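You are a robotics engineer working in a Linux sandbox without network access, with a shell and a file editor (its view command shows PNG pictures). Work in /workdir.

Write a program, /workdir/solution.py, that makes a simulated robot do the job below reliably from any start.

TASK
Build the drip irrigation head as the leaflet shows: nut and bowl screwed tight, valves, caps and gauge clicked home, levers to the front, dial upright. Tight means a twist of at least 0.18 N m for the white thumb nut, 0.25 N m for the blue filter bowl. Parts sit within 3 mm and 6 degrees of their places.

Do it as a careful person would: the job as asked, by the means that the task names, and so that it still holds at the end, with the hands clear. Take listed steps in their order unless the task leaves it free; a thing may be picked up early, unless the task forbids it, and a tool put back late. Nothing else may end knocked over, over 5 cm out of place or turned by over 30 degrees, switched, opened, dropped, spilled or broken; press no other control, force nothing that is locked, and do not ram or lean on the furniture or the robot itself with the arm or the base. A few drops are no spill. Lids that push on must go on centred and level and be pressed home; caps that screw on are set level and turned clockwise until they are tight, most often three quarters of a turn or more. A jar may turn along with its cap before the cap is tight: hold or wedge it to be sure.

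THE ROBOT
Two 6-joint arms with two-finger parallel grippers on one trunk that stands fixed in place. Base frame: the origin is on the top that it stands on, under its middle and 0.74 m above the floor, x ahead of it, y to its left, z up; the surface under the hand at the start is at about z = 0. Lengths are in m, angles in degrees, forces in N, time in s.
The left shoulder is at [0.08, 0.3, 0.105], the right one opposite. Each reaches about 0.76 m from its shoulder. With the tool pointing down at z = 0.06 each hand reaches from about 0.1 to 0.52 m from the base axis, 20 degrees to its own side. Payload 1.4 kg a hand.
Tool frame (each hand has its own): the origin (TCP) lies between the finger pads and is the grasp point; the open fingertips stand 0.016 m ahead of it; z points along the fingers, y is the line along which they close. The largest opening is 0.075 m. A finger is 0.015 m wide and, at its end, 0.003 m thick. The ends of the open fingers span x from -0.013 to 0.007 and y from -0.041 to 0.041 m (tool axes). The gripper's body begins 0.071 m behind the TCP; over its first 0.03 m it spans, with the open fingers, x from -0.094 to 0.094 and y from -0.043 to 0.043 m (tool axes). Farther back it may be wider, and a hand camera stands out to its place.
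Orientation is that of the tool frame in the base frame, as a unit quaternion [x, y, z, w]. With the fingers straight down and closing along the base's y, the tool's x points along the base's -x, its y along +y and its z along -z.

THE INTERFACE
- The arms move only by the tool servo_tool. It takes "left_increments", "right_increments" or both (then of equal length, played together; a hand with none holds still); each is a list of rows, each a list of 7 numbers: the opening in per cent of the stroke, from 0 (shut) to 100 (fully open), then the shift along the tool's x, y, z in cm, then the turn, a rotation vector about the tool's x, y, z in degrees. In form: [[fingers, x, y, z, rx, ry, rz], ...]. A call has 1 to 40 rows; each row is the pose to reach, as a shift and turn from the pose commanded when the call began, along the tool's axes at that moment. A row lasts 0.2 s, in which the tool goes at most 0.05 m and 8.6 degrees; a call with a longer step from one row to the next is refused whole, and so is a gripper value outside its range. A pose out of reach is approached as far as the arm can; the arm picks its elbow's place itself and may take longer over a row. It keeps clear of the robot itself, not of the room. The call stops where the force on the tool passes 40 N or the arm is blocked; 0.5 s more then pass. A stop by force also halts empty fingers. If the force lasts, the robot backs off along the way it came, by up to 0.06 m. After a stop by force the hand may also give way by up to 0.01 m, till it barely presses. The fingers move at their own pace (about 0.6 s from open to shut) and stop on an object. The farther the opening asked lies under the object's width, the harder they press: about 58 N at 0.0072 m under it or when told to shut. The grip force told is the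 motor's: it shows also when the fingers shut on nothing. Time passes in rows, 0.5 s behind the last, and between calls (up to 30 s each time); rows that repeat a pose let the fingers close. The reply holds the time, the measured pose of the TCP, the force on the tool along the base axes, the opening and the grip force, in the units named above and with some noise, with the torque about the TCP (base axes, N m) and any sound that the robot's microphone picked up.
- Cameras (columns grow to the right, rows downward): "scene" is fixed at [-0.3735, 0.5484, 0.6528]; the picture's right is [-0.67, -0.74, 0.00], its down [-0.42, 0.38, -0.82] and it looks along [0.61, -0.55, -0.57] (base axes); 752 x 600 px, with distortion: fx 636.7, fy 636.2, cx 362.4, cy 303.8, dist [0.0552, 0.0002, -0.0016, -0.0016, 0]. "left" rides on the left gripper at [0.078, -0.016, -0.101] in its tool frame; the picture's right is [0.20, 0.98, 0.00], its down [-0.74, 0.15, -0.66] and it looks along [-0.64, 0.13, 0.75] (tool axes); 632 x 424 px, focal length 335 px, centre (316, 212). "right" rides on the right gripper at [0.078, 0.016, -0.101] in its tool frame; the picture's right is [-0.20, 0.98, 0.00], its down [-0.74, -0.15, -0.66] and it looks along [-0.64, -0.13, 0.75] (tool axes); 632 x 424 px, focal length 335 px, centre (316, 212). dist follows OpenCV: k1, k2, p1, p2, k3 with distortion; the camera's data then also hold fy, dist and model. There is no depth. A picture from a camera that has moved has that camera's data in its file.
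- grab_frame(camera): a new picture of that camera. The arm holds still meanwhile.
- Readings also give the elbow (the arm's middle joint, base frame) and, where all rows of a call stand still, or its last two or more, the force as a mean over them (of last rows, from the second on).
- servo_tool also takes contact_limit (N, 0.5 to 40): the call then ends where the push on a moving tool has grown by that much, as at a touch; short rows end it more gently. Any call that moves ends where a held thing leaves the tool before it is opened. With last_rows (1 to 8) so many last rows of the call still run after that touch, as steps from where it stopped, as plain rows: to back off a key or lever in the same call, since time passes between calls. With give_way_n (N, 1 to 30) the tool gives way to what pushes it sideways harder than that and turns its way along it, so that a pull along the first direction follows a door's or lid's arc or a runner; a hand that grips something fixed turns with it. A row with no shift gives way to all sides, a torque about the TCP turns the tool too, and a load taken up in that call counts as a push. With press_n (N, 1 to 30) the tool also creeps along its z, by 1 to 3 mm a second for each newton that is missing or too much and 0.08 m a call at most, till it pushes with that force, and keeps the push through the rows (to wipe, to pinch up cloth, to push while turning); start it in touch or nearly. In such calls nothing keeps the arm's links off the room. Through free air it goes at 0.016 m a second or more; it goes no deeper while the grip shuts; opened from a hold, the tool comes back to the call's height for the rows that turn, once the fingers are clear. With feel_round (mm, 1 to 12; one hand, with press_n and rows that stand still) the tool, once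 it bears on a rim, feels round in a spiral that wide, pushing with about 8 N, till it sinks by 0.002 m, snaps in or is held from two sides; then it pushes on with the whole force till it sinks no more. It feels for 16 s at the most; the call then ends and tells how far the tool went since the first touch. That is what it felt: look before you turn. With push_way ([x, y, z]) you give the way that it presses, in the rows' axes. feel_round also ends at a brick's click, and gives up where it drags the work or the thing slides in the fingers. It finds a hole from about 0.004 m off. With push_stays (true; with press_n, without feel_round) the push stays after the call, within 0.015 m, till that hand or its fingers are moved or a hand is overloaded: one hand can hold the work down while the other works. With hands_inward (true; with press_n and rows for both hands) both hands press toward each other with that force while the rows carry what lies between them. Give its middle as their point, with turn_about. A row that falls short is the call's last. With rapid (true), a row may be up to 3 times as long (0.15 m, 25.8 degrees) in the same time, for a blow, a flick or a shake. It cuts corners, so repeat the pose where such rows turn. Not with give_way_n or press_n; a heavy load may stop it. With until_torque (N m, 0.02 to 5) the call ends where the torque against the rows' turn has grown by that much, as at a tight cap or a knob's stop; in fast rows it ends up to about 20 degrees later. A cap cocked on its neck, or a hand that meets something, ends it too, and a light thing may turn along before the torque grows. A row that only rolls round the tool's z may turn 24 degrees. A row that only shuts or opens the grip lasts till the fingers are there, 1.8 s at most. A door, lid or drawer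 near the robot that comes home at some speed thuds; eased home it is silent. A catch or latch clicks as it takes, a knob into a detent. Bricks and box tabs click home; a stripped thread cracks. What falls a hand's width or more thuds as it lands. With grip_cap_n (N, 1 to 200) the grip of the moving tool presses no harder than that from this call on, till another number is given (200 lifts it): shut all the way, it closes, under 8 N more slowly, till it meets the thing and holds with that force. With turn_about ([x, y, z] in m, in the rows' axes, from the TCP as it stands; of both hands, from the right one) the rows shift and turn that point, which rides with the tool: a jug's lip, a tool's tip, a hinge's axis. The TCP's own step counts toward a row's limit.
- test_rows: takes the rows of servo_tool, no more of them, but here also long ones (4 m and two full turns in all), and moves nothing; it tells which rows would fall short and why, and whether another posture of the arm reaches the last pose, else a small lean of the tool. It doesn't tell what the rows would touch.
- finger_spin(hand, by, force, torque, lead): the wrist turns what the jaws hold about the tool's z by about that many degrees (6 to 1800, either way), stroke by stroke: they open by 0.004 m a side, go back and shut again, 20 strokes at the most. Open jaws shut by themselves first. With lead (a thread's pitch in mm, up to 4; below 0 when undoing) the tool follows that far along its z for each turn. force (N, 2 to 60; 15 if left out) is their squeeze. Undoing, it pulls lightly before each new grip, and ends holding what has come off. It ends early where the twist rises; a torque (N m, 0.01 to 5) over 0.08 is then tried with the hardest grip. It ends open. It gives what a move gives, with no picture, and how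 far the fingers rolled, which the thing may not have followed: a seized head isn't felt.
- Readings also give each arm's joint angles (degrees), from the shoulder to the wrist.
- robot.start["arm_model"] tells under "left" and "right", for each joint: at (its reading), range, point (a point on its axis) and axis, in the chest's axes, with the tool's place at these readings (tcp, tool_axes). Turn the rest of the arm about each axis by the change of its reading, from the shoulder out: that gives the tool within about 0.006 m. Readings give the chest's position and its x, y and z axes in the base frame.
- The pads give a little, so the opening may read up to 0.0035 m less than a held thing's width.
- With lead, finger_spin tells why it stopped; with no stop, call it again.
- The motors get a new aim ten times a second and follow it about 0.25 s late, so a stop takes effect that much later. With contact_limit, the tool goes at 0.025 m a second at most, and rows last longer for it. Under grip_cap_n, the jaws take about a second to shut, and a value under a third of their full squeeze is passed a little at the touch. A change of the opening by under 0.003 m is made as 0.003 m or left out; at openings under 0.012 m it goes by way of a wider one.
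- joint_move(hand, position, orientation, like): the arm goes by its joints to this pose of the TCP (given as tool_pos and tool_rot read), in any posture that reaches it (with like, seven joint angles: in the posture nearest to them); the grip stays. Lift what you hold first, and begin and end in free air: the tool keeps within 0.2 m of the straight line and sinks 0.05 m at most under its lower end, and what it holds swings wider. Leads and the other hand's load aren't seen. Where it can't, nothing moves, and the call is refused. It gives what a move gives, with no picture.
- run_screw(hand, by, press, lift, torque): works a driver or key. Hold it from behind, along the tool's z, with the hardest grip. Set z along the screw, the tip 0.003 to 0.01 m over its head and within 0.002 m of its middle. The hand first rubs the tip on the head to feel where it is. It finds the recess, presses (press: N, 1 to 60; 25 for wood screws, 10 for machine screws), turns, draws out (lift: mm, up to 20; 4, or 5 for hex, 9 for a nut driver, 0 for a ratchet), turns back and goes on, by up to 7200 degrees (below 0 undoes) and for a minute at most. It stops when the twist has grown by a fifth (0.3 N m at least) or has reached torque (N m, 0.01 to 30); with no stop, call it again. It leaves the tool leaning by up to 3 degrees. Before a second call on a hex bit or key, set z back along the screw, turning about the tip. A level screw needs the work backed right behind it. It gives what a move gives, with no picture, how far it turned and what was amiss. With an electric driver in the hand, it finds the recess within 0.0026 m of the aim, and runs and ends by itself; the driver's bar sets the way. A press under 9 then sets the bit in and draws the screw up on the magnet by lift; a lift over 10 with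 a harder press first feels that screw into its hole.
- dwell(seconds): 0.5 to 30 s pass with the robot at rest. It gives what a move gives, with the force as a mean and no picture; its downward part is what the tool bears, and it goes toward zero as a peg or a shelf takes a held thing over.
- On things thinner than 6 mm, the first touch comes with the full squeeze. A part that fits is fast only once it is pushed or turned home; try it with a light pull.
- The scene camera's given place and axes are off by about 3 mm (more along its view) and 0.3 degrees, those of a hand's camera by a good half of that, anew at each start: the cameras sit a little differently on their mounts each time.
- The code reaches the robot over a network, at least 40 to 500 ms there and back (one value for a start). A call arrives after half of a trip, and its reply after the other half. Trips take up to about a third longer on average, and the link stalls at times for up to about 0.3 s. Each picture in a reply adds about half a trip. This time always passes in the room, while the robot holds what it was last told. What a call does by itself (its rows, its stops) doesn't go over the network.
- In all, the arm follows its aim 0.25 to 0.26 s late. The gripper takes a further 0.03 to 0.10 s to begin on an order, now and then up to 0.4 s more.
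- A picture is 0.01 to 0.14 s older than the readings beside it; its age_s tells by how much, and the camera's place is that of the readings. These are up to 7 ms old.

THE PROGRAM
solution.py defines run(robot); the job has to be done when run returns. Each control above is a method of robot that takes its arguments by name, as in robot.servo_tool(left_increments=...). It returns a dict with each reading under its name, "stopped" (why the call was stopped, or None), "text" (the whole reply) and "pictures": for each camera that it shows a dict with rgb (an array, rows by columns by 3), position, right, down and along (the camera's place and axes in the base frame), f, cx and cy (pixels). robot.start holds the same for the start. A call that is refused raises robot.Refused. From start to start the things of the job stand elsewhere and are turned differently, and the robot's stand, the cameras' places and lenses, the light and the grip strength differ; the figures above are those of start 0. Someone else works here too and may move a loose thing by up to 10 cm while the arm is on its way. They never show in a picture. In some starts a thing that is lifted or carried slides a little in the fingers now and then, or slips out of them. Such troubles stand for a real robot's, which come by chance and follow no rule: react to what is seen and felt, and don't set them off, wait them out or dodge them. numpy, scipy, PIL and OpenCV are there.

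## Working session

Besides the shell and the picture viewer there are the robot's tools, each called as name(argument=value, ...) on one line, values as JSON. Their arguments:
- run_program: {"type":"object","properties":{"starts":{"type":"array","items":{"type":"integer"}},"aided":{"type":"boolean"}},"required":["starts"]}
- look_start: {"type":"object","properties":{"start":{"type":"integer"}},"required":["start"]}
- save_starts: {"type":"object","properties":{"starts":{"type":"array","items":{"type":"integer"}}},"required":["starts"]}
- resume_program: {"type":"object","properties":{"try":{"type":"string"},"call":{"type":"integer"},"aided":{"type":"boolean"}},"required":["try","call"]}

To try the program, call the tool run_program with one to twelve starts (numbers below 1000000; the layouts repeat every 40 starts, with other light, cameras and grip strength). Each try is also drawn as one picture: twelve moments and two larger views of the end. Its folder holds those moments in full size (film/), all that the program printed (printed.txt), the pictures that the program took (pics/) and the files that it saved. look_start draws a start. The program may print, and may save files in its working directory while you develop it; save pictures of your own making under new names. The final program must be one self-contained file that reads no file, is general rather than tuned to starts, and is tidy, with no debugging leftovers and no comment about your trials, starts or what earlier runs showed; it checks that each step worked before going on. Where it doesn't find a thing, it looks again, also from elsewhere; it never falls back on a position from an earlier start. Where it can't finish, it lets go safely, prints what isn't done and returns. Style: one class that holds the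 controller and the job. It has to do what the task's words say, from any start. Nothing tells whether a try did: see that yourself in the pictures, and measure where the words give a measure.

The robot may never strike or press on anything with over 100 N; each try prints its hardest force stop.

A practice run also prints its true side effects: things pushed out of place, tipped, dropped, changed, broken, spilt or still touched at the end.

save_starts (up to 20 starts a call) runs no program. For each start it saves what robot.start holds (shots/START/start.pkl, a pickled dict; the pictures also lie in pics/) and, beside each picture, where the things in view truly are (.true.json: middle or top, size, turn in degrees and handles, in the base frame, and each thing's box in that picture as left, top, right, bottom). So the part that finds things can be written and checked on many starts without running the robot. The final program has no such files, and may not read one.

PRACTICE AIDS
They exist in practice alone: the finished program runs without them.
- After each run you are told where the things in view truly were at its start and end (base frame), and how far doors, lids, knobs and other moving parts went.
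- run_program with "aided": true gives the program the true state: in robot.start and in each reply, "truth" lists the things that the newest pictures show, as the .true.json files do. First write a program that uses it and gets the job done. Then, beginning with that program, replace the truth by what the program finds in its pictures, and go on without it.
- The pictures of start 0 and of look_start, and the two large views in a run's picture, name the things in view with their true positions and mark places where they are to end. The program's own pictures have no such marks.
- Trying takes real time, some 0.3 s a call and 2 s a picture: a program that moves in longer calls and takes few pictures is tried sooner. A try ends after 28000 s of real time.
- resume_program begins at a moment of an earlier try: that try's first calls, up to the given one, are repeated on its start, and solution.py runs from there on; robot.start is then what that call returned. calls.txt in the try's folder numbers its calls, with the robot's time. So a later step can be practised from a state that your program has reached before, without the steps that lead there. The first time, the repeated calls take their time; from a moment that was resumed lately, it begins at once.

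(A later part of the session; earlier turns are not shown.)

```bash
cd /workdir && cat src/30_arm.py src/50_plan.py
```

```text
# ---------------------------------------------------------------- the arms

JOINT_AXES = (2, 1, 1, 1, 0, 2)
LINKS = np.array([[20, 0, 0], [0, 0, 264], [-60, 0, 245], [0, 0, 74], [0, 0, 0], [44, 0, 166.3]]) * MM
LOWEST = np.array([-120, -80, 14, -87, -85, -117]) * DEG
HIGHEST = np.array([120, 110, 172, 87, 85, 117]) * DEG
STIFFNESS = np.array([80, 80, 80, 10, 10, 10.0])
FRICTION = np.array([0.35, 0.9, 0.85, 0.65, 0.6, 0.55]) * DEG
RUN_UP = np.array([0.6, 1.0, 1.0, 1.0, 0.8, 0.8]) * DEG
BACKLASH = 0.15 * DEG
STROKE = 0.075
PADS = np.array([0, 0, 8]) * MM
FINGERTIP_BALLS = 18
SPINS = np.arange(0, 360, 15) * DEG

# How far the truth may lie from the readings: the joints' zeros, sag, play and scale, then the places of
# the arm's foot and of its camera. What they leave unexplained changes from posture to posture.
ERROR_SPREAD = np.r_[np.array([1.2, 1.5, 1.5, 2.5, 2.5, 3]) * DEG, np.array([0.01, 0.1, 0.1, 0.4, 0.4, 0.4]) * DEG,
                     np.full(6, 0.15 * DEG), np.full(6, 0.002), np.array([8, 8, 4]) * MM, np.array([0.7, 0.7, 1]) * DEG,
                     np.full(3, 1.7 * MM), np.full(3, 0.2 * DEG)]
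UNEXPLAINED = spread([0.5 * MM] * 3, [0.12 * DEG] * 3)


def forward(base, q):
    """Tool poses for the joint angles, with a point on each joint's axis and its direction."""
    point, axes, points, ways = np.broadcast_to(base, q.shape[:-1] + (3,)), np.eye(3), [], []
    for joint, axis in enumerate(JOINT_AXES):
        axes = axes @ about(axis, q[..., joint])
        points.append(point)
        ways.append(axes[..., axis])
        point = point + axes @ LINKS[joint]
    return pose(point, axes), np.stack(points, -2), np.stack(ways, -2)


def backward(base, tool):
    """Joint angles for tool poses, elbow up. A pose out of reach gives a stretched arm."""
    axes = tool[..., :3, :3]
    wrist = tool[..., :3, 3] - axes @ LINKS[5] - base
    yaw = np.arctan2(wrist[..., 1], wrist[..., 0])
    local = about(2, -yaw) @ axes
    pitch = np.arctan2(local[..., 0, 2], local[..., 2, 2]) % (2 * np.pi)
    out = length(wrist[..., :2]) - LINKS[0, 0] - LINKS[3, 2] * np.sin(pitch)
    up = wrist[..., 2] - LINKS[3, 2] * np.cos(pitch)
    upper, fore = length(LINKS[1:3])
    bend = np.arccos(np.clip((out ** 2 + up ** 2 - upper ** 2 - fore ** 2) / (2 * upper * fore), -1, 1))
    shoulder = np.arctan2(out, up) - np.arctan2(fore * np.sin(bend), upper + fore * np.cos(bend))
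    elbow = bend - np.arctan2(LINKS[2, 0], LINKS[2, 2])
    return np.stack([yaw, shoulder, elbow, pitch - shoulder - elbow, -np.arcsin(np.clip(local[..., 1, 2], -1, 1)),
                     np.arctan2(local[..., 1, 0], local[..., 1, 1])], -1)


def jacobian(base, q, pivot=None):
    """Twist about the pivot, or about the tool, that a turn of each joint makes."""
    tool, points, ways = forward(base, q)
    pivot = tool[..., :3, 3] if pivot is None else pivot
    return np.swapaxes(np.concatenate([np.cross(ways, pivot[..., None, :] - points), ways], -1), -1, -2)


def raised(q, angle):
    """The posture with the shoulder turned up by that angle."""
    return np.clip(q - angle * np.eye(6)[1], LOWEST, HIGHEST)


def parked_posture(arm, swing=55 * DEG):
    return np.array([swing * arm.side, -20 * DEG, 100 * DEG, 70 * DEG, 0, 0])


def room_in_joints(q):
    """Angle that is left to the nearest end of a joint's range."""
    return np.minimum(q - LOWEST, HIGHEST - q).min(-1) - np.maximum(35 * DEG - q[..., 2], 0)


def error_causes(q, play):
    """What each joint's error grows with: nothing, its load, its last way of turning and its angle."""
    tool, points, ways = forward(np.zeros(3), q)
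    centres = np.stack([points[..., 1, :], points[..., 1:3, :].mean(-2), points[..., 2:4, :].mean(-2),
                        points[..., 3, :], points[..., 4, :], points[..., 5, :] + 0.07 * tool[..., :3, 2]], -2)
    masses = np.array([0, 1.5, 1.0, 0.45, 0.4, 0.7])[:, None]
    beyond = np.cumsum((masses * centres)[..., ::-1, :], -2)[..., ::-1, :] - np.cumsum(masses[::-1], 0)[::-1] * points
    load = (np.cross(beyond, -9.81 * Z) * ways).sum(-1)
    return np.stack([np.ones_like(q), load, play + 0 * q, q - np.array([0, 30, 90, 50, 0, 0]) * DEG], -2)


def true_angles(errors, q, play):
    return q + (errors[:24].reshape(4, 6) * error_causes(q, play)).sum(-2)


def camera_model(arm, q, play, pivot):
    """Camera poses by the arm's error model, and the twist about the pivot that each error adds."""
    angles = true_angles(arm.errors, q, play)
    tool = motion(arm.base, arm.errors[24:30]) @ forward(arm.base, angles)[0]
    camera = tool @ nudged(arm.mount, arm.errors[30:])
    by_joint = jacobian(arm.base, angles, pivot)[..., None, :] * error_causes(q, play)[..., None, :, :]
    slopes = [by_joint.reshape(q.shape[:-1] + (6, 24))]
    for origin, axes in ((arm.base, np.eye(3) + 0 * tool[..., :3, :3]), (camera[..., :3, 3], tool[..., :3, :3])):
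        swing = np.cross(axes, (pivot - origin)[..., None], axis=-2)
        slopes += [np.concatenate([axes, 0 * axes], -2), np.concatenate([swing, axes], -2)]
    return camera, np.concatenate(slopes, -1)


def calibrate(arm):
    """Fits the arm's error model to all that its camera has seen of the fixtures."""
    q, play, pivot, guess, information, pull = (np.array(column) for column in zip(*arm.sightings))
    blur = np.linalg.inv(np.eye(6) + information @ UNEXPLAINED)
    weight, prior = blur @ information, np.diag(ERROR_SPREAD ** -2.0)
    for _ in range(3):
        camera, slopes = camera_model(arm, q, play, pivot)
        drift = twist_between(pose(pivot), camera @ inverse(guess) @ pose(pivot))
        left = pull - np.einsum("nij,nj->ni", information, drift)
        force = np.einsum("nij,nj->ni", blur, left)
        strain = np.einsum("ni,nij,nj->n", force, np.linalg.pinv(weight, 1e-9), force)
        trust = 1 / (1 + strain / 30) if len(q) > 3 else np.ones(len(q))
        trust[-1] = max(trust[-1], 0.3)
        arm.doubt = np.linalg.inv(prior + np.einsum("n,nia,nij,njb->ab", trust, slopes, weight, slopes, optimize=True))
        step = arm.doubt @ (np.einsum("n,nia,ni->a", trust, slopes, force) - prior @ arm.errors)
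        arm.errors = arm.errors + step
    rest = np.linalg.solve(information[-1] + np.linalg.inv(UNEXPLAINED), left[-1] - information[-1] @ slopes[-1] @ step)
    arm.local = SimpleNamespace(q=q[-1], pivot=pivot[-1], twist=rest)


def hand_balls(gap, side):
    """Balls (x, y, z and radius, in the tool frame) that cover the fingers, the gripper and its camera."""
    finger = [(x, y, z, r) for z, y, r, xs in ((12.5, 1.5, 1.5, (-5, 0, 5.5)), (5, 2, 2.5, (-10, -3, 4.5)),
                                              (-4, 3, 3.5, (-17, -7, 3.5)), (-18, 4.5, 5, (-26, -12, 2)),
                                              (-34, 7.5, 8, (-36, -18, -1)), (-52, 11, 11.5, (-48, -26, -4)))
              for x in xs]
    balls = [(x, sign * (y + gap / 2 / MM), z, r) for x, y, z, r in finger for sign in (-1, 1)]
    balls += [(x, y, -82, 16) for x in (-79, -47, -14) for y in (-28, 0, 28)]
    balls += [(-44, 0, z, 36) for z in (-110, -140)]
    balls += [(80, -16 * side, -104, 21), (48, -11 * side, -108, 12), (20, -6 * side, -108, 12)]
    return np.array(balls) * MM


def link_balls(points):
    """Centres and radii of balls that cover the arm from its upper link to its wrist."""
    shares = ((1, 0.7, 42), (2, 0, 52), (2, 0.33, 45), (2, 0.66, 40), (3, 0, 46), (4, 0, 58))
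    centres = [points[..., k, :] + share * (points[..., k + 1, :] - points[..., k, :]) for k, share, _ in shares]
    return np.stack(centres, -2), np.array([radius for _, _, radius in shares]) * MM


def hull_planes(points):
    planes = ConvexHull(np.array(points) * MM).equations
    return planes[np.unique(planes.round(4), axis=0, return_index=True)[1]]


def hand_screens(tool, gap):
    """The fingers and their carriage as convex sets of planes: what they hide from the hand's camera."""
    levels = ((17.5, (-8, 9), 4.5), (-12, (-31, 9), 9), (-55, (-62, 9), 26), (-72, (-62, 9), 28))
    screens = [hull_planes([(x, y, z) for x in (-95, 8) for y in (-75, 75) for z in (-61, -92)])]
    for sign in (-1, 1):
        for section in (levels[:2], levels[1:]):
            screens.append(hull_planes([(x, sign * (gap / 2 / MM + y), z)
                                        for z, xs, thick in section for x in xs for y in (-1.5, thick)]))
    return [planes @ inverse(tool) for planes in screens]


def load_balls(kind, grasp):
    heights = np.arange(0.003, kind.height, 0.015)
    radius = kind.shape["half"][:, :2].max()
    return np.c_[apply(grasp, np.outer(heights, Z)), np.full(len(heights), max(radius, 0.014))]


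def grasps_of(kind):
    """Tool poses in the part's frame, by their turn about its axis and their tilt, and what speaks against each.

    The fingers close across the part's axis. The ring is taken by its wall, with either finger inside.
    """
    if kind is RING:
        sides = pose([[0, 0.026, -0.0133], [0, -0.026, -0.0133]])
        return pose(0.004 * Z, about(2, SPINS) @ about(1, np.pi))[:, None] @ sides, np.zeros((len(SPINS), 2))
    spin, tilt = lattice(SPINS, np.arange(-175, 181, 5) * DEG).T
    beyond = 0.0015 + 0.006 * np.abs(np.cos(tilt)) + 0.007 * np.abs(np.sin(tilt))
    height = np.where(np.cos(tilt) >= 0, np.maximum(kind.grip, kind.free[0] + beyond),
                      np.minimum(kind.grip, kind.free[1] - beyond))
    tools = pose(np.outer(height, Z), about(2, spin) @ about(1, np.pi - tilt)) @ pose(-PADS)
    balls = hand_balls(kind.width + 0.008, 0)
    room = distance_to(kind.shape, apply(tools, balls[:, :3]).reshape(-1, 3)).reshape(len(tools), -1) - balls[:, 3]
    costs = np.where(room.min(1) > 0, 2 * np.maximum(1 - room.min(1) / 0.003, 0), np.inf)
    return tools.reshape(len(SPINS), -1, 4, 4), costs.reshape(len(SPINS), -1)


def make_place(kind, p, rims=(), final=False, pushed=False):
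    """Where a part can rest, with the heights of the rims that it passes on its way there."""
    right = np.arange(len(SPINS)) % (len(SPINS) // kind.turns if kind.turns else 1) == 0
    return SimpleNamespace(kind=kind, pose=p, rims=list(rims), final=final, pushed=pushed,
                           rise=max([0.02] + [rim + 0.008 - p[2, 3] for rim in rims]),
                           ends=np.where(right & final, 0, np.inf))

    # ------------------------------------------------------------ choosing grasps and places

    def make_seats(self):
        """The parts' seats in the leaflet's order.

        Heights are those of a part's foot: where it is to end, where it rests before it is fastened, and where
        it passes the rims on its way down.
        """
        def add(kind, y, home, loose, rims, fastening=None, thread=None):
            def place(final):
                return make_place(kind, self.bench @ pose([0, y * MM, loose * MM]), np.array(rims) * MM, final,
                                  pushed=final and fastening == "push")

            self.seats.append(SimpleNamespace(kind=kind, pose=self.bench @ pose([0, y * MM, home * MM]), done=False,
                                              loose=place(False), final=place(True), fastening=fastening, thread=thread))

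        add(RING, FILTER_Y, 50, 68, [80])
        for number in range(4):
            add(PACK, FILTER_Y, 72 + 14 * number, 72 + 14 * number, [138, 125])
        add(NUT, FILTER_Y, 128, 135, [138], "screw", SimpleNamespace(pitch=1.2 * MM, grip=9 * MM, twist=0.36))
        add(BOWL, FILTER_Y, 56, 65, [143, 128, 72], "screw", SimpleNamespace(pitch=3 * MM, grip=57 * MM, twist=0.5))
        add(GAUGE, GAUGE_Y, 44, 46, [58], "push")
        add(CAP, FILTER_Y, 156, 158, [167], "push")
        for colour, y in SOCKET_Y.items():
            add(VALVES[colour], y, 44, 46, [58], "push")
        for y in SOCKET_Y.values():
            add(HEAD, y, 99, 101, [112], "push")

    def free_spots(self, part):
        """Clear spots on the bench that suit the one arm, the other, or both."""
        points = apply(self.bench, lattice(*[np.arange(low + 0.12, high - 0.1, 0.025) for low, high in BENCH_TOP.T], [0]))
        solids = joined(self.fixed_solids(), self.loose_solids(but=part), self.leaflet, self.frame())
        room = np.minimum(distance_to(solids, points + 0.012 * Z), distance_to(solids, points + 0.1 * Z) - 0.015)
        strain = np.array([(length((points - arm.base)[:, :2]) - 0.29) ** 2 for arm in self.arms])
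        spots = []
        for weights in ((1, 0), (0, 1), (1, 1)) * 2:
            best = np.argmin(weights @ strain - 0.6 * room)
            if room[best] > 0.02 + part.kind.shape["half"][:, :2].max():
                spots.append(points[best])
            room = np.where(length(points - points[best]) < 0.08, 0, room)
        return spots

    def spare_places(self, part, lying):
        """Places where the part can be put down to be gripped anew."""
        kind = part.kind
        if kind is RING:
            return [make_place(kind, self.bench @ pose(RING_STAND + 0.002 * Z))]
        if kind.racked:
            holes = apply(self.bench, RACK_HOLES)
            empty = distance_to(self.loose_solids(but=part), holes + 0.01 * Z) > 0.012
            places = [make_place(kind, pose(hole), [0.022]) for hole in holes[empty]]
        else:
            places = [make_place(kind, pose(spot)) for spot in self.free_spots(part)]
        if lying:
            rest = next(rest for rest in kind.rests[::-1] if abs(rest[2, 2]) < 0.1)
            places += [make_place(kind, pose(spot, about(2, yaw)) @ rest) for spot in self.free_spots(part)[:3]
                       for yaw in SPINS[::2]]
        return places

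    def grasp_costs(self, arm, part, place, grasps):
        """What speaks against holding the part at that place, and just above it, by each of the grasps."""
        kind, tools = part.kind, (place.pose @ grasps).reshape(-1, 4, 4)
        costs = np.full(len(tools), np.inf)
        lean = np.arccos(-tools[:, 2, 2].clip(-1, 1))
        chosen = np.nonzero((lean < (26 if place.pushed else 61) * DEG) & (np.abs(tools[:, 2, 1]) < 0.3))[0]
        stages = np.array([tools[chosen], shifted(tools[chosen], place.rise * Z)])
        near = room_in_joints(backward(arm.base, stages)).min(0) > -6 * DEG
        chosen, stages = chosen[near], stages[:, near]
        if len(chosen):
            solids = self.obstacles(arm, but=part, parked=True)
            if kind is RING:
                solids = solids[length((solids["centre"] - place.pose[:3, 3])[:, :2]) > 0.01]
            q = self.angles_for(arm, stages)
            spare = room_in_joints(q).min(0)
            rooms = self.rooms(arm, q, solids, min(kind.width + 0.012, STROKE), floor=-0.001)
            rooms = rooms.reshape(q.shape[:2] + (-1,)).min(0)
            rooms[:, FINGERTIP_BALLS:] -= 0.002
            cost = 2 * np.maximum(1 - spare / (7 * DEG), 0) ** 2 + 0.3 * (np.maximum(1 - rooms / 0.012, 0) ** 2).sum(1)
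            cost += (lean[chosen] / ((14 if place.pushed else 40) * DEG)) ** 2 + (tools[chosen, 2, 1] / 0.15) ** 2
            cost += 0.15 * (q[0, :, 5] / (90 * DEG)) ** 2 + (length(stages[0, :, :2, 3] - arm.base[:2]) / 0.45) ** 4
            if kind is RING and place.final:
                outward = unit((place.pose[:3, 3] - arm.base) * [1, 1, 0])
                cost += 1 + (stages[0, :, :3, 3] - place.pose[:3, 3]) @ outward / 0.026
            costs[chosen] = np.where((spare > 1.0 * DEG) & (rooms.min(1) > 0), cost, np.inf)
        return costs.reshape(grasps.shape[:-2])

    def turn_away(self, arm, tools, settled):
        """What it costs to bring the hand round to those poses; more so once it has had its look."""
        turned = length(twist_between(self.tool_of(arm), tools.reshape(-1, 4, 4))[:, 3:]).reshape(tools.shape[:-2])
        if arm is not self.busy:
            return 0 * turned + (3 if settled else 0.8)
        return np.minimum(turned / (30 * DEG), 3) if settled else 0.1 * turned

    def plan(self, part, seat, settled=False):
        """The arm and the grasp with which the part's cheapest way to its seat begins.

        Each of the places that it may pass through gets the cost from there on, for each turn of the part.
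        """
        kind = part.kind
        grasps, own = self.grasps[kind.name]
        here = make_place(kind, part.pose)
        first = np.array([self.grasp_costs(arm, part, here, grasps) + own + self.turn_away(arm, part.pose @ grasps, settled)
                          for arm in self.arms])
        places = [seat.final, seat.loose] if seat.fastening == "push" else [seat.final]
        if kind is RING and length(part.pose[:3, 3] - apply(self.bench, RING_STAND)) > 0.007:
            places = []
        tables = []
        for widened in (False, True):
            if widened:
                places = places + self.spare_places(part, lying=part.pose[2, 2] < -0.5)
            tables += [[self.grasp_costs(arm, part, place, grasps) for arm in self.arms] for place in places[len(tables):]]
            if not places:
                continue
            turned = np.stack([np.roll(tables, -spin, 2) for spin in range(len(SPINS))], 1)
            to_go = np.array([place.ends if place.final or kind is not RING else 0 * SPINS + 9 for place in places])
            for _ in range(4):
                onward = (turned + to_go[..., None, None, None]).min((0, 1))
                again = 4 + (turned + own + onward).min((2, 3, 4))
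                to_go = np.where([[place.final] for place in places], to_go, np.minimum(to_go, again))
            total = first + onward
            if total.min() - first.min() < 9:
                break
        side, spin, tilt = np.unravel_index(total.argmin(), total.shape)
        return SimpleNamespace(cost=total.min(), arm=self.arms[side], grasp=grasps[spin, tilt], places=places, to_go=to_go)

    def choose_place(self, arm, places, to_go, settled):
        """The best place for the load as it sits in the fingers, and the pose that it is to rest at."""
        grasps = pose(axes=about(2, SPINS)) @ inverse(arm.load.grasp)
        costs = to_go + [self.grasp_costs(arm, arm.load, place, grasps) + self.turn_away(arm, place.pose @ grasps, settled)
                         for place in places]
        if not np.isfinite(costs.min()):
            raise Trouble("the %s cannot be put in its place as it is held" % arm.load.kind.name)
        number, spin = np.unravel_index(costs.argmin(), costs.shape)
        return places[number], places[number].pose @ pose(axes=about(2, SPINS[spin]))
```

```bash
cd /workdir && cat src/40_job.py
```

```text
# ---------------------------------------------------------------- the controller and the job

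class Trouble(Exception):
    """A step that did not work."""


class Assembler:
    """Drives both arms, keeps a picture of the bench and works through the leaflet."""

    def __init__(self, robot):
        self.robot = robot
        self.random = np.random.default_rng(1)
        self.arms = [self.make_arm("left", 1), self.make_arm("right", -1)]
        self.bench = None
        self.leaflet = joined()
        self.seats = []
        self.parts = []
        self.grasps = {kind.name: grasps_of(kind) for kind in KINDS}
        self.busy = None
        self.last_seen = None
        self.snaps = 0
        self.read(robot.start)
        for arm in self.arms:
            arm.aim = arm.q.copy()

    # ------------------------------------------------------------ readings and the arms' true places

    def make_arm(self, name, side):
        start = self.robot.start
        shoulder = np.array(start["arm_model"][name]["point"])
        base = np.array(start["chest position"]) + np.r_[shoulder[0, :2], shoulder[1, 2]]
        tool = pose(start[name + "_tool_pos"], Rotation.from_quat(start[name + "_tool_rot"]).as_matrix())
        view = make_view(start["pictures"][name])
        view.screens = hand_screens(tool, STROKE)
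        view.window = cv2.erode(np.uint8(~hidden_by(view, joined())), np.ones((41, 41)), borderValue=0)
        return SimpleNamespace(
            name=name, side=side, base=base, mount=inverse(tool) @ view.pose, first_view=view,
            errors=np.zeros(len(ERROR_SPREAD)), doubt=spread(ERROR_SPREAD), sightings=[], local=None,
            q=None, aim=None, lags=np.outer([-1, 1], FRICTION), way=np.zeros(6), play=np.zeros(6),
            gap=STROKE, opening=STROKE, load=None)

    def read(self, reply):
        """Takes in the readings; the tool's pose refines the coarser joint angles."""
        weights = np.r_[[1 / (0.1 * MM)] * 3, [1 / (0.06 * DEG)] * 3]
        for arm in self.arms:
            angles = np.delete(reply[arm.name + "_joint angles"], 2) - np.array([0, 0, 0, 0, 90, 0])
            q = angles * DEG * [-arm.side, 1, 1, 1, -arm.side, -arm.side]
            tool = pose(reply[arm.name + "_tool_pos"], Rotation.from_quat(reply[arm.name + "_tool_rot"]).as_matrix())
            slopes = weights[:, None] * jacobian(arm.base, q)
            miss = weights * twist_between(forward(arm.base, q)[0], tool)
            q = q + np.linalg.solve(slopes.T @ slopes + np.eye(6) / (0.035 * DEG) ** 2, slopes.T @ miss)
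            if arm.q is not None:
                arm.play = np.clip(arm.play + (q - arm.q) / BACKLASH, -1, 1)
            arm.q, arm.gap = q, reply[arm.name + "_finger_gap"]
            arm.force = np.array(reply[arm.name + "_ft_force"])  # dev
            arm.twist = reply[arm.name + "_wrist_torque"][2]
        self.snaps += "snap" in str(reply.get("heard"))
        return reply

    @staticmethod
    def correction(arm, q):
        """The change of frame from the plain model to the truth, with what the last picture has added."""
        stand = motion(arm.base, arm.errors[24:30])
        if arm.local is None:
            return stand
        away = length((np.reshape(q, (-1, 6))[0] - arm.local.q) * [1.5, 1.5, 1.5, 1, 1, 1])
        return motion(arm.local.pivot, arm.local.twist * np.exp(-(away / 0.9) ** 2)) @ stand

    def tool_of(self, arm, q=None):
        """Where the tool truly is, now or at those joint readings."""
        q = arm.q if q is None else q
        return self.correction(arm, q) @ forward(arm.base, true_angles(arm.errors, q, arm.play))[0]

    def angles_for(self, arm, tools):
        """The joint readings at which the tool truly is at those poses."""
        q = backward(arm.base, tools)
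        for _ in range(2):
            plain = backward(arm.base, inverse(self.correction(arm, q)) @ tools)
            q = plain - (true_angles(arm.errors, q, arm.play) - q)
        return q

    # ------------------------------------------------------------ room to move

    def other(self, arm):
        return self.arms[arm is self.arms[0]]

    def frame(self):
        """The robot's mast and the feet of its arms."""
        stands = [motion(arm.base, arm.errors[24:30]) for arm in self.arms]
        feet = [apply(stand, arm.base * [1, 1, 0]) * [1, 1, 0] for stand, arm in zip(stands, self.arms)]
        middle = np.mean(feet, 0) - self.arms[0].base * X
        return joined(placed(MAST, pose(middle)), *[placed(ARM_FOOT, pose(foot)) for foot in feet])

    @staticmethod
    def arm_solids(arm, q):
        """The arm's links and then its hand."""
        stand = motion(arm.base, arm.errors[24:30])
        tool, points, _ = forward(arm.base, true_angles(arm.errors, q, arm.play))
        links = [beam(points[k] - 0.04 * unit(points[k + 1] - points[k]),
                      points[k + 1] + 0.04 * unit(points[k + 1] - points[k]), radius)
                 for k, radius in ((1, 52), (2, 60), (3, 62))]
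        return placed(joined(*links, placed(HAND, tool)), stand)

    def fixed_solids(self):
        fitted = [placed(part.kind.shape, part.pose) for part in self.parts if part.fitted]
        return joined(placed(FIXTURES, self.bench), *fitted)

    def loose_parts(self, kind=None):
        return [part for part in self.parts if not part.fitted and (kind is None or part.kind is kind)]

    def loose_solids(self, but=None):
        return joined(*[placed(part.kind.shape, part.pose) for part in self.loose_parts() if part is not but])

    def obstacles(self, arm, but=None, parked=False):
        """All that the arm has to keep clear of, with the other arm where it is or as it is when parked."""
        other = self.other(arm)
        things = joined() if self.bench is None else joined(self.fixed_solids(), self.loose_solids(but), self.leaflet)
        return joined(things, self.frame(), self.arm_solids(other, parked_posture(other) if parked else other.q))

    def rooms(self, arm, q, solids, gap=None, load=None, floor=0.0):
        """Distance from each ball of the arm, in each of the postures, to the solids, the bench and itself."""
        q = np.reshape(q, (-1, 6))
        tools, points, _ = forward(arm.base, true_angles(arm.errors, q, arm.play))
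        stand = motion(arm.base, arm.errors[24:30])
        hand = hand_balls(arm.gap if gap is None else gap, arm.side)
        hand = hand if load is None else np.vstack([hand, load])
        links, link_radii = link_balls(apply(stand, points))
        centres = np.concatenate([apply(stand @ tools, hand[:, :3]), links], 1)
        room = distance_to(solids, centres.reshape(-1, 3)).reshape(centres.shape[:2])
        room = np.minimum(room, centres[..., 2] - floor)
        upper = (points[:, 2] - points[:, 1])[:, None]
        offset = centres[:, :len(hand)] - points[:, None, 1]
        along = np.clip((offset * upper).sum(-1, keepdims=True) / LINKS[1, 2] ** 2, 0, 1)
        own = np.minimum(length(offset - along * upper) - 0.052, length(offset) - 0.07)
        room[:, :len(hand)] = np.minimum(room[:, :len(hand)], own)
        return room - np.r_[hand[:, 3], link_radii]

    def route(self, arm, goal):
        """Postures that lead to the goal through free air."""
        solids = self.obstacles(arm)
        load = None if arm.load is None else load_balls(arm.load.kind, arm.load.grasp)
        gap = max(arm.gap, arm.opening)
        ends = np.array([arm.q, goal])
        end_room = self.rooms(arm, ends, solids, gap, load, 0.03).min(1)
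        end_points = forward(arm.base, ends)[0][:, :3, 3]

        def shortfall(path):
            corners = np.array([arm.q] + path)
            steps = np.concatenate([np.linspace(a, b, 2 + int(np.abs(b - a).max() / (2.5 * DEG)))
                                    for a, b in zip(corners, corners[1:])])
            away = length(forward(arm.base, steps)[0][:, None, :3, 3] - end_points)
            wanted = np.minimum((end_room - 0.002 + 0.2 * away).min(1), 0.025)
            return (wanted - self.rooms(arm, steps, solids, gap, load, 0.03).min(1)).max()

        paths = [[goal]] + [[raised(arm.q, a * DEG), raised(goal, b * DEG), goal] for a, b in
                            ((8, 8), (18, 18), (8, 25), (25, 8), (30, 30), (45, 45))]
        for _ in range(40):
            vias = [raised(q, self.random.uniform(0, 45) * DEG) + self.random.normal(0, 15 * DEG, 6) for q in ends]
            paths.append([*np.clip(vias, LOWEST, HIGHEST), goal])
        least = np.inf, None
        for path in paths:
            missing = shortfall(path)
            if missing <= 0:
                return path
            least = min(least, (missing, path), key=lambda pair: pair[0])
        if least[0] > 0.01:
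            raise Trouble("there is no free way for the %s arm" % arm.name)
        return least[1]

    # ------------------------------------------------------------ moving

    def drive(self, arm, aims, pace=1.0, hold=1, **options):
        """Plays joint aims as rows of the tool, and returns the last reply."""
        steps, last = [], arm.aim
        for aim in np.clip(aims, LOWEST - 0.8 * DEG, HIGHEST + 0.8 * DEG):
            tools = forward(arm.base, np.linspace(last, aim, 9))[0]
            twists = twist_between(tools[:-1], tools[1:])
            rows = 8 * max(length(twists[:, :3]).max() / 0.044, length(twists[:, 3:]).max() / (8 * DEG))
            steps += list(np.linspace(last, aim, 2 + int(rows / pace))[1:])
            last = aim
        steps += [last] * hold
        for first in range(0, len(steps), 40):
            chunk = np.array(steps[first:first + 40])
            moves = inverse(forward(arm.base, arm.aim)[0]) @ forward(arm.base, chunk)[0]
            rows = np.c_[np.full(len(chunk), 100 * arm.opening / STROKE), moves[:, :3, 3] * 100,
                         turn_vector(moves[:, :3, :3]) / DEG]
            reply = self.read(self.robot.servo_tool(**{arm.name + "_increments": rows.tolist()}, **options))
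            arm.aim = chunk[-1]
            self.robot.note("aim", arm=arm.name, aim=arm.aim, q=arm.q, way=arm.way)  # dev
            if reply["stopped"] or reply.get("heard"): print("    !", reply["t"], reply["stopped"], reply.get("heard"), arm.force)  # dev
            if reply["stopped"]:
                arm.aim, arm.way = arm.q.copy(), np.zeros(6)
            if arm.load is not None and arm.gap < 0.4 * arm.load.gap:
                name, arm.load, self.last_seen = arm.load.kind.name, None, self.tool_of(arm)[:3, 3] * [1, 1, 0]
                raise Trouble("the %s slipped out of the fingers" % name)
            if reply["stopped"]:
                break
            if "out of reach" in reply["text"]:
                self.resume_control(arm)
                raise Trouble("the %s arm fell short" % arm.name)
        return reply

    def follow(self, arm, path, pace=1.0, hold=1, touching=False, **options):
        """Goes through the postures, leading each joint by as much as its friction holds it back."""
        aims, last, lead, turned_at = [], arm.q, arm.aim - arm.q, arm.q
        for q in path:
            moving = np.abs(q - last) > 0.03 * DEG
            way = np.where(moving, np.sign(q - last), arm.way)
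            turned_at = np.where(way != arm.way, last, turned_at)
            new_lead = np.where(moving, np.where(way > 0, arm.lags[1], arm.lags[0]), lead)
            if np.abs(q - last).max() < 15 * DEG and np.abs(new_lead - lead).max() > 0.4 * DEG:
                aims.append(last + new_lead)
            aims.append(q + new_lead)
            last, lead, arm.way = q, new_lead, way
        reply = self.drive(arm, aims, pace, hold, **options)
        moved = (arm.q - turned_at) * arm.way
        arm.play = np.where(moved > 2 * BACKLASH, arm.way, arm.play)
        if not touching and not reply["stopped"]:
            lag = np.clip((arm.aim - arm.q) * arm.way, 0.2 * FRICTION, 2.6 * FRICTION) * arm.way
            for row, sign in enumerate((-1, 1)):
                arm.lags[row] = np.where((moved > 0.25 * DEG) & (arm.way == sign), lag, arm.lags[row])
        return reply

    def travel(self, arm, goal, pace=1.0):
        reply = self.follow(arm, self.route(arm, goal), pace, hold=2)
        if reply["stopped"] or np.abs(arm.q - goal).max() > 6 * DEG:
            raise Trouble("the %s arm was held up on its way" % arm.name)

    def line_to(self, arm, goal, point, start=None):
        """Postures that take the tool's point straight to where the goal has it."""
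        start = (self.tool_of(arm) if start is None else start) @ pose(point)
        twist = twist_between(start, goal @ pose(point))
        count = 1 + int(max(length(twist[:3]) / 0.012, length(twist[3:]) / (4 * DEG)))
        return [self.leaning(arm, nudged(start, twist * (k + 1) / count) @ pose(-point), point) for k in range(count)]

    def glide(self, arm, goal, point=PADS, pace=0.35, touching=False):
        reply = self.follow(arm, self.line_to(arm, goal, point), pace, 2, touching)
        if reply["stopped"] and not touching:
            raise Trouble("the %s hand ran into something" % arm.name)

    def with_elbow_still(self, arm, q, point, place):
        """The posture near q that has the tool's point at that place.

        A joint at rest sticks and then jumps. With the elbow still, these jumps don't throw the tool aside.
        """
        q = q.copy()
        for _ in range(3):
            now = apply(self.tool_of(arm, q), point)
            q[[0, 1, 3]] += np.linalg.solve(jacobian(arm.base, q, now)[:3, [0, 1, 3]], place - now)
        return q

    def approach(self, arm, goal, point, height, within):
        """Brings the tool's point that high over its place at the goal, all joints taking a short run-up."""
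        place = apply(goal, point) + height * Z
        q = self.with_elbow_still(arm, self.angles_for(arm, goal), point, place)
        before = self.angles_for(arm, shifted(self.tool_of(arm, q), 0.008 * Z))
        run_up = np.where(q >= before, 1, -1) * np.maximum(np.abs(q - before), RUN_UP)
        run_up[[0, 4, 5]] = np.where(np.abs(q - before) < RUN_UP / 2, RUN_UP, run_up)[[0, 4, 5]]
        if self.follow(arm, [q - run_up, q - 0.5 * run_up, q], 0.6, hold=2)["stopped"]:
            raise Trouble("the %s hand ran into something" % arm.name)
        self.trim(arm, point, place, within)

    def sink(self, arm, point, place, then=()):
        """Lowers the tool's point to the place with the elbow still, and goes on through the postures then."""
        now = apply(self.tool_of(arm), point)
        path = [self.with_elbow_still(arm, arm.q, point, now + share * (place - now)) for share in (0.5, 1)]
        return self.follow(arm, path + list(then), 0.25, hold=2, touching=True)

    def trim(self, arm, point, place, within):
        """Moves the tool's point sideways over the place, by the two joints that run smoothly enough for that."""
        for _ in range(4):
            now = apply(self.tool_of(arm), point)
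            self.robot.note("miss", miss=place - now)  # dev
            if length((place - now)[:2]) < within:
                return
            step = np.zeros(6)
            step[[0, 3]] = np.linalg.lstsq(jacobian(arm.base, arm.q, now)[:2, [0, 3]], (place - now)[:2], rcond=None)[0]
            step = np.clip(step, -1.2 * DEG, 1.2 * DEG)
            turned = (np.abs(step) > 0.06 * DEG) & (np.sign(step) != arm.way)
            arm.way = np.where(turned, np.sign(step), arm.way)
            lead = np.where(turned, 0.8 * np.where(step > 0, arm.lags[1], arm.lags[0]), arm.aim - arm.q)
            self.drive(arm, [arm.q + step + lead], hold=2)
        self.robot.note("miss", miss=place - apply(self.tool_of(arm), point))  # dev

    def relax(self, arm):
        """Takes all push off the tool."""
        self.drive(arm, [arm.q])
        arm.way = np.zeros(6)

    def leaning(self, arm, tool, point):
        """Joint readings that bring the point where that pose has it, with the tool leaning if it has to."""
        pivot = apply(tool, point)
        axis = np.cross(unit((pivot - arm.base) * [1, 1, 0]), Z)
        q = self.angles_for(arm, np.array([motion(pivot, np.r_[0, 0, 0, lean * DEG * axis]) @ tool
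                                           for lean in range(0, 40, 2)]))
        return q[np.argmax(np.minimum(room_in_joints(q), 1.5 * DEG))]

    def set_fingers(self, arm, opening, rows=2, **options):
        arm.opening = float(np.clip(opening, 0, STROKE))
        return self.drive(arm, [arm.aim], hold=rows - 1, **options)

    def resume_control(self, arm):
        """Makes the arm's aim known again, after the robot has moved it in a way of its own."""
        goal = np.clip(arm.q, LOWEST, HIGHEST)
        tool = forward(arm.base, goal)[0]
        self.read(self.robot.joint_move(hand=arm.name, position=tool[:3, 3].tolist(),
                                        orientation=Rotation.from_matrix(tool[:3, :3]).as_quat().tolist()))
        arm.aim, arm.way = goal, np.zeros(6)

    # ------------------------------------------------------------ looking

    def aim_view(self, arm, view, camera):
        view.pose = camera
        view.screens = hand_screens(camera @ inverse(nudged(arm.mount, arm.errors[30:])), arm.gap)

    def look(self, arm):
        """A picture by the hand's camera, whose place is found from the fixtures that it shows."""
        reply = self.robot.grab_frame(camera=arm.name)
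        self.truth = reply.get("truth")  # dev
        view = make_view(reply["pictures"][arm.name])
        arm.q = backward(arm.base, view.pose @ inverse(arm.mount))
        guess = self.tool_of(arm) @ nudged(arm.mount, arm.errors[30:])
        pivot = guess[:3, 3] + 0.15 * guess[:3, 2]
        slopes = camera_model(arm, arm.q, arm.play, pivot)[1]
        doubt = 2 * (slopes @ arm.doubt @ slopes.T + UNEXPLAINED)
        self.aim_view(arm, view, guess)
        shape = placed(self.fixed_solids(), pose(-pivot))
        view.robot = joined(self.frame(), self.arm_solids(arm, arm.q)[:1], self.arm_solids(self.other(arm), self.other(arm).q))
        others = joined(self.loose_solids(), view.robot, self.leaflet)
        if arm.load is not None:
            others = joined(others, placed(arm.load.kind.shape, self.tool_of(arm) @ arm.load.grasp))
        reach = 2.5 * view.f * (np.sqrt(np.trace(doubt[3:, 3:])) + np.sqrt(np.trace(doubt[:3, :3])) / 0.25) / 2
        reach = int(np.clip(reach, 6, 66))
        fits = []
        for roll in (0, -3.5, 3.5) if reach > 30 else (0,):
            start = pose(pivot, turn(roll * DEG * guess[:3, 2]))
            fit = fit_model(view, shape, start, doubt, others, reach, (10, 6, 4, 2.5, 2) if reach > 12 else (4, 2.5, 2))
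            fits.append((fit, start))
        fit, start = max(fits, key=lambda pair: pair[0].score)
        view.anchored = fit.score > 0.42 and fit.count > 60 and fit.surprise < 6
        if view.anchored:
            pull = -(fit.information + np.linalg.inv(doubt)) @ fit.drift
            arm.sightings.append((arm.q, arm.play, pivot, pose(pivot) @ inverse(start) @ guess, fit.information, pull))
            calibrate(arm)
            self.aim_view(arm, view, self.tool_of(arm) @ nudged(arm.mount, arm.errors[30:]))
        if not view.anchored or fit.surprise > 3.5: print("    look", arm.name, "score %.2f n %d reach %d surprise %.1f" % (fit.score, fit.count, reach, fit.surprise), "moved", (twist_between(pose(pivot), view.pose @ inverse(guess) @ pose(pivot)) / np.r_[[MM] * 3, [DEG] * 3]).round(1))  # dev
        self.robot.note("look", robot=view.robot, leaflet=self.leaflet, arm=arm.name, camera=view.pose, q=arm.q, play=arm.play, gap=arm.gap, bench=self.bench, tool=self.tool_of(arm), score=fit.score, anchored=view.anchored, sighting=arm.sightings[-1] if view.anchored else None, load=None if arm.load is None else (arm.load.kind.name, arm.load.grasp), parts=[(p.kind.name, p.pose, p.fitted) for p in self.parts])  # dev
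        return view

    def viewpoints(self, arm, points):
        """Postures high over the bench, and which of the points the camera sees well from each."""
        q = self.random.uniform(np.array([-115, -35, 45, 35, -35, -110]) * DEG,
                                np.array([115, 45, 125, 86, 35, 110]) * DEG, (12000, 6))
        tools = forward(arm.base, q)[0]
        cameras = tools @ arm.mount
        keep = (tools[:, 2, 3] > 0.2) & (cameras[:, 2, 3] < 0.42) & (cameras[:, 2, 2] < -0.45)
        keep &= (arm.side * tools[:, 1, 3] > -0.05) & (np.abs(tools[:, 1, 3] - self.bench[1, 3]) < 0.7)
        q, cameras = q[keep], cameras[keep]
        keep = self.rooms(arm, q, self.obstacles(arm, parked=True), STROKE).min(1) > 0.03
        q, cameras = q[keep], cameras[keep]
        local = apply(inverse(cameras), points)
        view = arm.first_view
        seen = sample(view.window, project(view, apply(view.pose, local))) > 0
        return q, seen & (length(local) < 0.48) & (cameras[:, None, 2, 3] > 0.58 * length(local))

    def visit(self, arm, q):
        """Looks from that posture, with open fingers and the other arm out of the way."""
        self.take_over(arm)
        arm.opening = STROKE
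        self.travel(arm, q)
        return self.look(arm)

    def take_over(self, arm):
        """Leaves the bench to this arm."""
        self.busy, other = arm, self.other(arm)
        if np.abs(other.q - parked_posture(other)).max() > 5 * DEG:
            self.travel(other, parked_posture(other))

    # ------------------------------------------------------------ getting its bearings

    def scene_view(self, reply):
        view = make_view(reply["pictures"]["scene"])
        view.robot = joined(self.frame(), *[self.arm_solids(arm, arm.q) for arm in self.arms])
        return view

    def find_bench(self):
        """Finds the manifold, with the rack and the ring's stand, and the leaflet in the scene camera's pictures."""
        views = [self.scene_view(self.robot.start)]
        for arm in self.arms:
            self.follow(arm, [raised(arm.q, 15 * DEG)])
        seeds = [pose([0.26, y, 0]) for y in np.arange(-0.35, 0.36, 0.14)]
        doubt = spread([0.01, 0.01, 0.002], [0.3 * DEG, 0.3 * DEG, 2 * DEG])
        for swing in (55, 5, 95, 30):
            for arm in self.arms:
                self.travel(arm, parked_posture(arm, swing * DEG))
            views.append(self.scene_view(self.robot.grab_frame(camera="scene")))
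            fits = [search_bench(view, FIXTURES, seeds, (0.12, 0.08), view.robot, doubt) for view in views[-2:]]
            fit = max(fits, key=lambda fit: fit.score * min(fit.count, 300))
            bench = pose(fit.pose[:3, 3] * [1, 1, 0], about(2, turn_vector(fit.pose[:3, :3])[2]))
            place, sure = find_leaflet(views, [hidden_by(view, view.robot) for view in views], fit.pose)
            print("bench %.2f %d leaflet %.2f" % (fit.score, fit.count, sure), place[:2, 3], turn_vector(place[:3, :3])[2] / DEG)  # dev
            if fit.score > 0.5 and fit.count > 150:
                self.bench, self.leaflet = bench, placed(LEAFLET, bench @ inverse(fit.pose) @ place)
                if sure > 0.15:
                    break
        if self.bench is None:
            raise Trouble("the manifold was not found")
        self.robot.note("bench", bench=self.bench, leaflet=bench @ inverse(fit.pose) @ place, sure=sure)  # dev

    def find_errors(self, arm):
        """Looks at the fixtures from postures that lie far apart, which shows the arm's errors."""
        self.take_over(arm)
        marks = apply(self.bench, np.vstack([lattice([0], np.arange(-0.2, 0.31, 0.04), [0.03]), RACK_HOLES]))
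        q, seen = self.viewpoints(arm, marks)
        apart = np.full(len(q), 1.3)
        for attempt in range(12):
            if len(arm.sightings) == 4:
                return
            if attempt in (4, 8) and len(arm.sightings) < 2:
                arm.errors, arm.doubt, arm.sightings, arm.local = 0 * arm.errors, spread(ERROR_SPREAD), [], None
            best = np.argmax(np.minimum(seen.sum(1), 9) / 9 + 0.5 * apart - 0.1 * length(q - arm.q))
            apart = np.minimum(apart, length(q - q[best]))
            self.visit(arm, q[best])
        if len(arm.sightings) < 2:
            raise Trouble("the %s hand's camera does not make out the manifold" % arm.name)

    # ------------------------------------------------------------ finding the parts

    def search(self, found, near=None):
        """Looks over the bench from ever new places, at first near the point given, until found() holds."""
        spans = [np.arange(low, high, 0.025) for low, high in BENCH_TOP.T]
        points = apply(self.bench, lattice(*spans, [0.015]))
        points = points[distance_to(joined(self.leaflet, self.frame()), points) > 0.01]
        middle, span = (self.bench[:3, 3], 0.45) if near is None else (near, 0.12)
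        worth = np.exp(-(length(points - middle) / span) ** 2) + 0.01
        options = [(arm, *self.viewpoints(arm, points)) for arm in self.arms]
        for _ in range(24):
            if found():
                return True
            merits = [seen @ worth / (3 + length(q - arm.q) + 2 * (arm is not self.busy)) for arm, q, seen in options]
            side = int(merits[1].max(initial=0) > merits[0].max(initial=0))
            (arm, q, seen), best = options[side], merits[side].argmax()
            view = self.visit(arm, q[best])
            self.take_stock(view)
            worth[seen[best]] *= np.where(in_sight(view, points[seen[best]], joined(view.robot, self.fixed_solids())),
                                          0.03, 0.5)
            seen[best] = False
        return found()

    def stations(self, kind):
        """Poses off the bare bench at which a part of that kind may stand, and those that such parts were seen at."""
        stands = [RING_STAND] if kind is RING else RACK_HOLES if kind.racked else []
        seats = [seat.loose for seat in self.seats if not seat.done][:1]
        return ([self.bench @ pose(stand) for stand in stands] + [part.pose for part in self.loose_parts(kind)]
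                + [place.pose for place in seats if place.kind is kind])

    def note_part(self, view, part, fit):
        """Takes over what the fit says of a part; a turn that the view doesn't show stays as it was."""
        same = part.kind is fit.kind and angle_between(part.pose[:3, 2], fit.pose[:3, 2]) < 15 * DEG
        turned = read_turn(view, fit.kind, fit.pose)
        part.turn_known = turned is not None or same and part.turn_known
        part.pose = turned if turned is not None else turned_like(fit.pose, part.pose) if same else fit.pose
        part.kind, part.quality = fit.kind, fit.quality

    def take_stock(self, view, near=None):
        """Brings the list of loose parts up to date with the view, all over or only round the point near."""
        def wanted(point):
            return near is None or length((point - near)[:2]) < 0.11

        def overlap(one, other):
            return distance_to(placed(one.kind.shape, one.pose), apply(other.pose, other.kind.middle[None]))[0] < 0.004

        known, unknown = self.fixed_solids(), joined(view.robot, self.leaflet)
        weigh_colours(view, self.bench, known, unknown)
        others, expected = joined(known, unknown), []
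        for part in self.loose_parts():
            shape = placed(part.kind.shape, part.pose)
            outline = silhouette(view, shape, joined(others, self.loose_solids(but=part)))
            if outline.share > 0.45 and outline.whole > 0.65 and wanted(part.pose[:3, 3]):
                expected.append((part, bare_share(view, outline)))
            elif outline.whole > 0:
                mark_explained(view, shape)
        kinds = [kind for kind in KINDS if any(seat.kind is kind and not seat.done for seat in self.seats)]
        confirmed = []
        for fit in find_parts(view, kinds, self.stations, others, wanted):
            part = next((part for part in self.loose_parts() if overlap(part, fit) or overlap(fit, part)), None)
            if part is None:
                part = SimpleNamespace(kind=None, pose=fit.pose, fitted=False, quality=0.0, turn_known=False)
                self.parts.append(part)
            if fit.quality * (1 if part.kind is fit.kind else 0.75) > part.quality:
                self.note_part(view, part, fit)
            confirmed.append(part)
        for part, bare in expected:
            if any(part is other for other in confirmed):
                continue
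            fit = judge(view, part.kind, part.pose, joined(others, self.loose_solids(but=part)))
            if fit.score > 0.55 and fit.cover > 0.1:
                if fit.quality > part.quality:
                    self.note_part(view, part, fit)
            elif length(part.pose[:3, 3] - view.pose[:3, 3]) < 0.55:
                part.quality *= 0.6
                if bare > 0.6 or part.quality < 0.3:
                    self.forget(part)

    def forget(self, part):
        self.parts = [other for other in self.parts if other is not part]
        self.last_seen = part.pose[:3, 3] * [1, 1, 0]

    def all_found(self):
        """Whether a part has been seen well for each seat that is still empty."""
        return all(sum(part.quality > 0.9 for part in self.loose_parts(kind))
                   >= sum(seat.kind is kind and not seat.done for seat in self.seats) for kind in KINDS)
```

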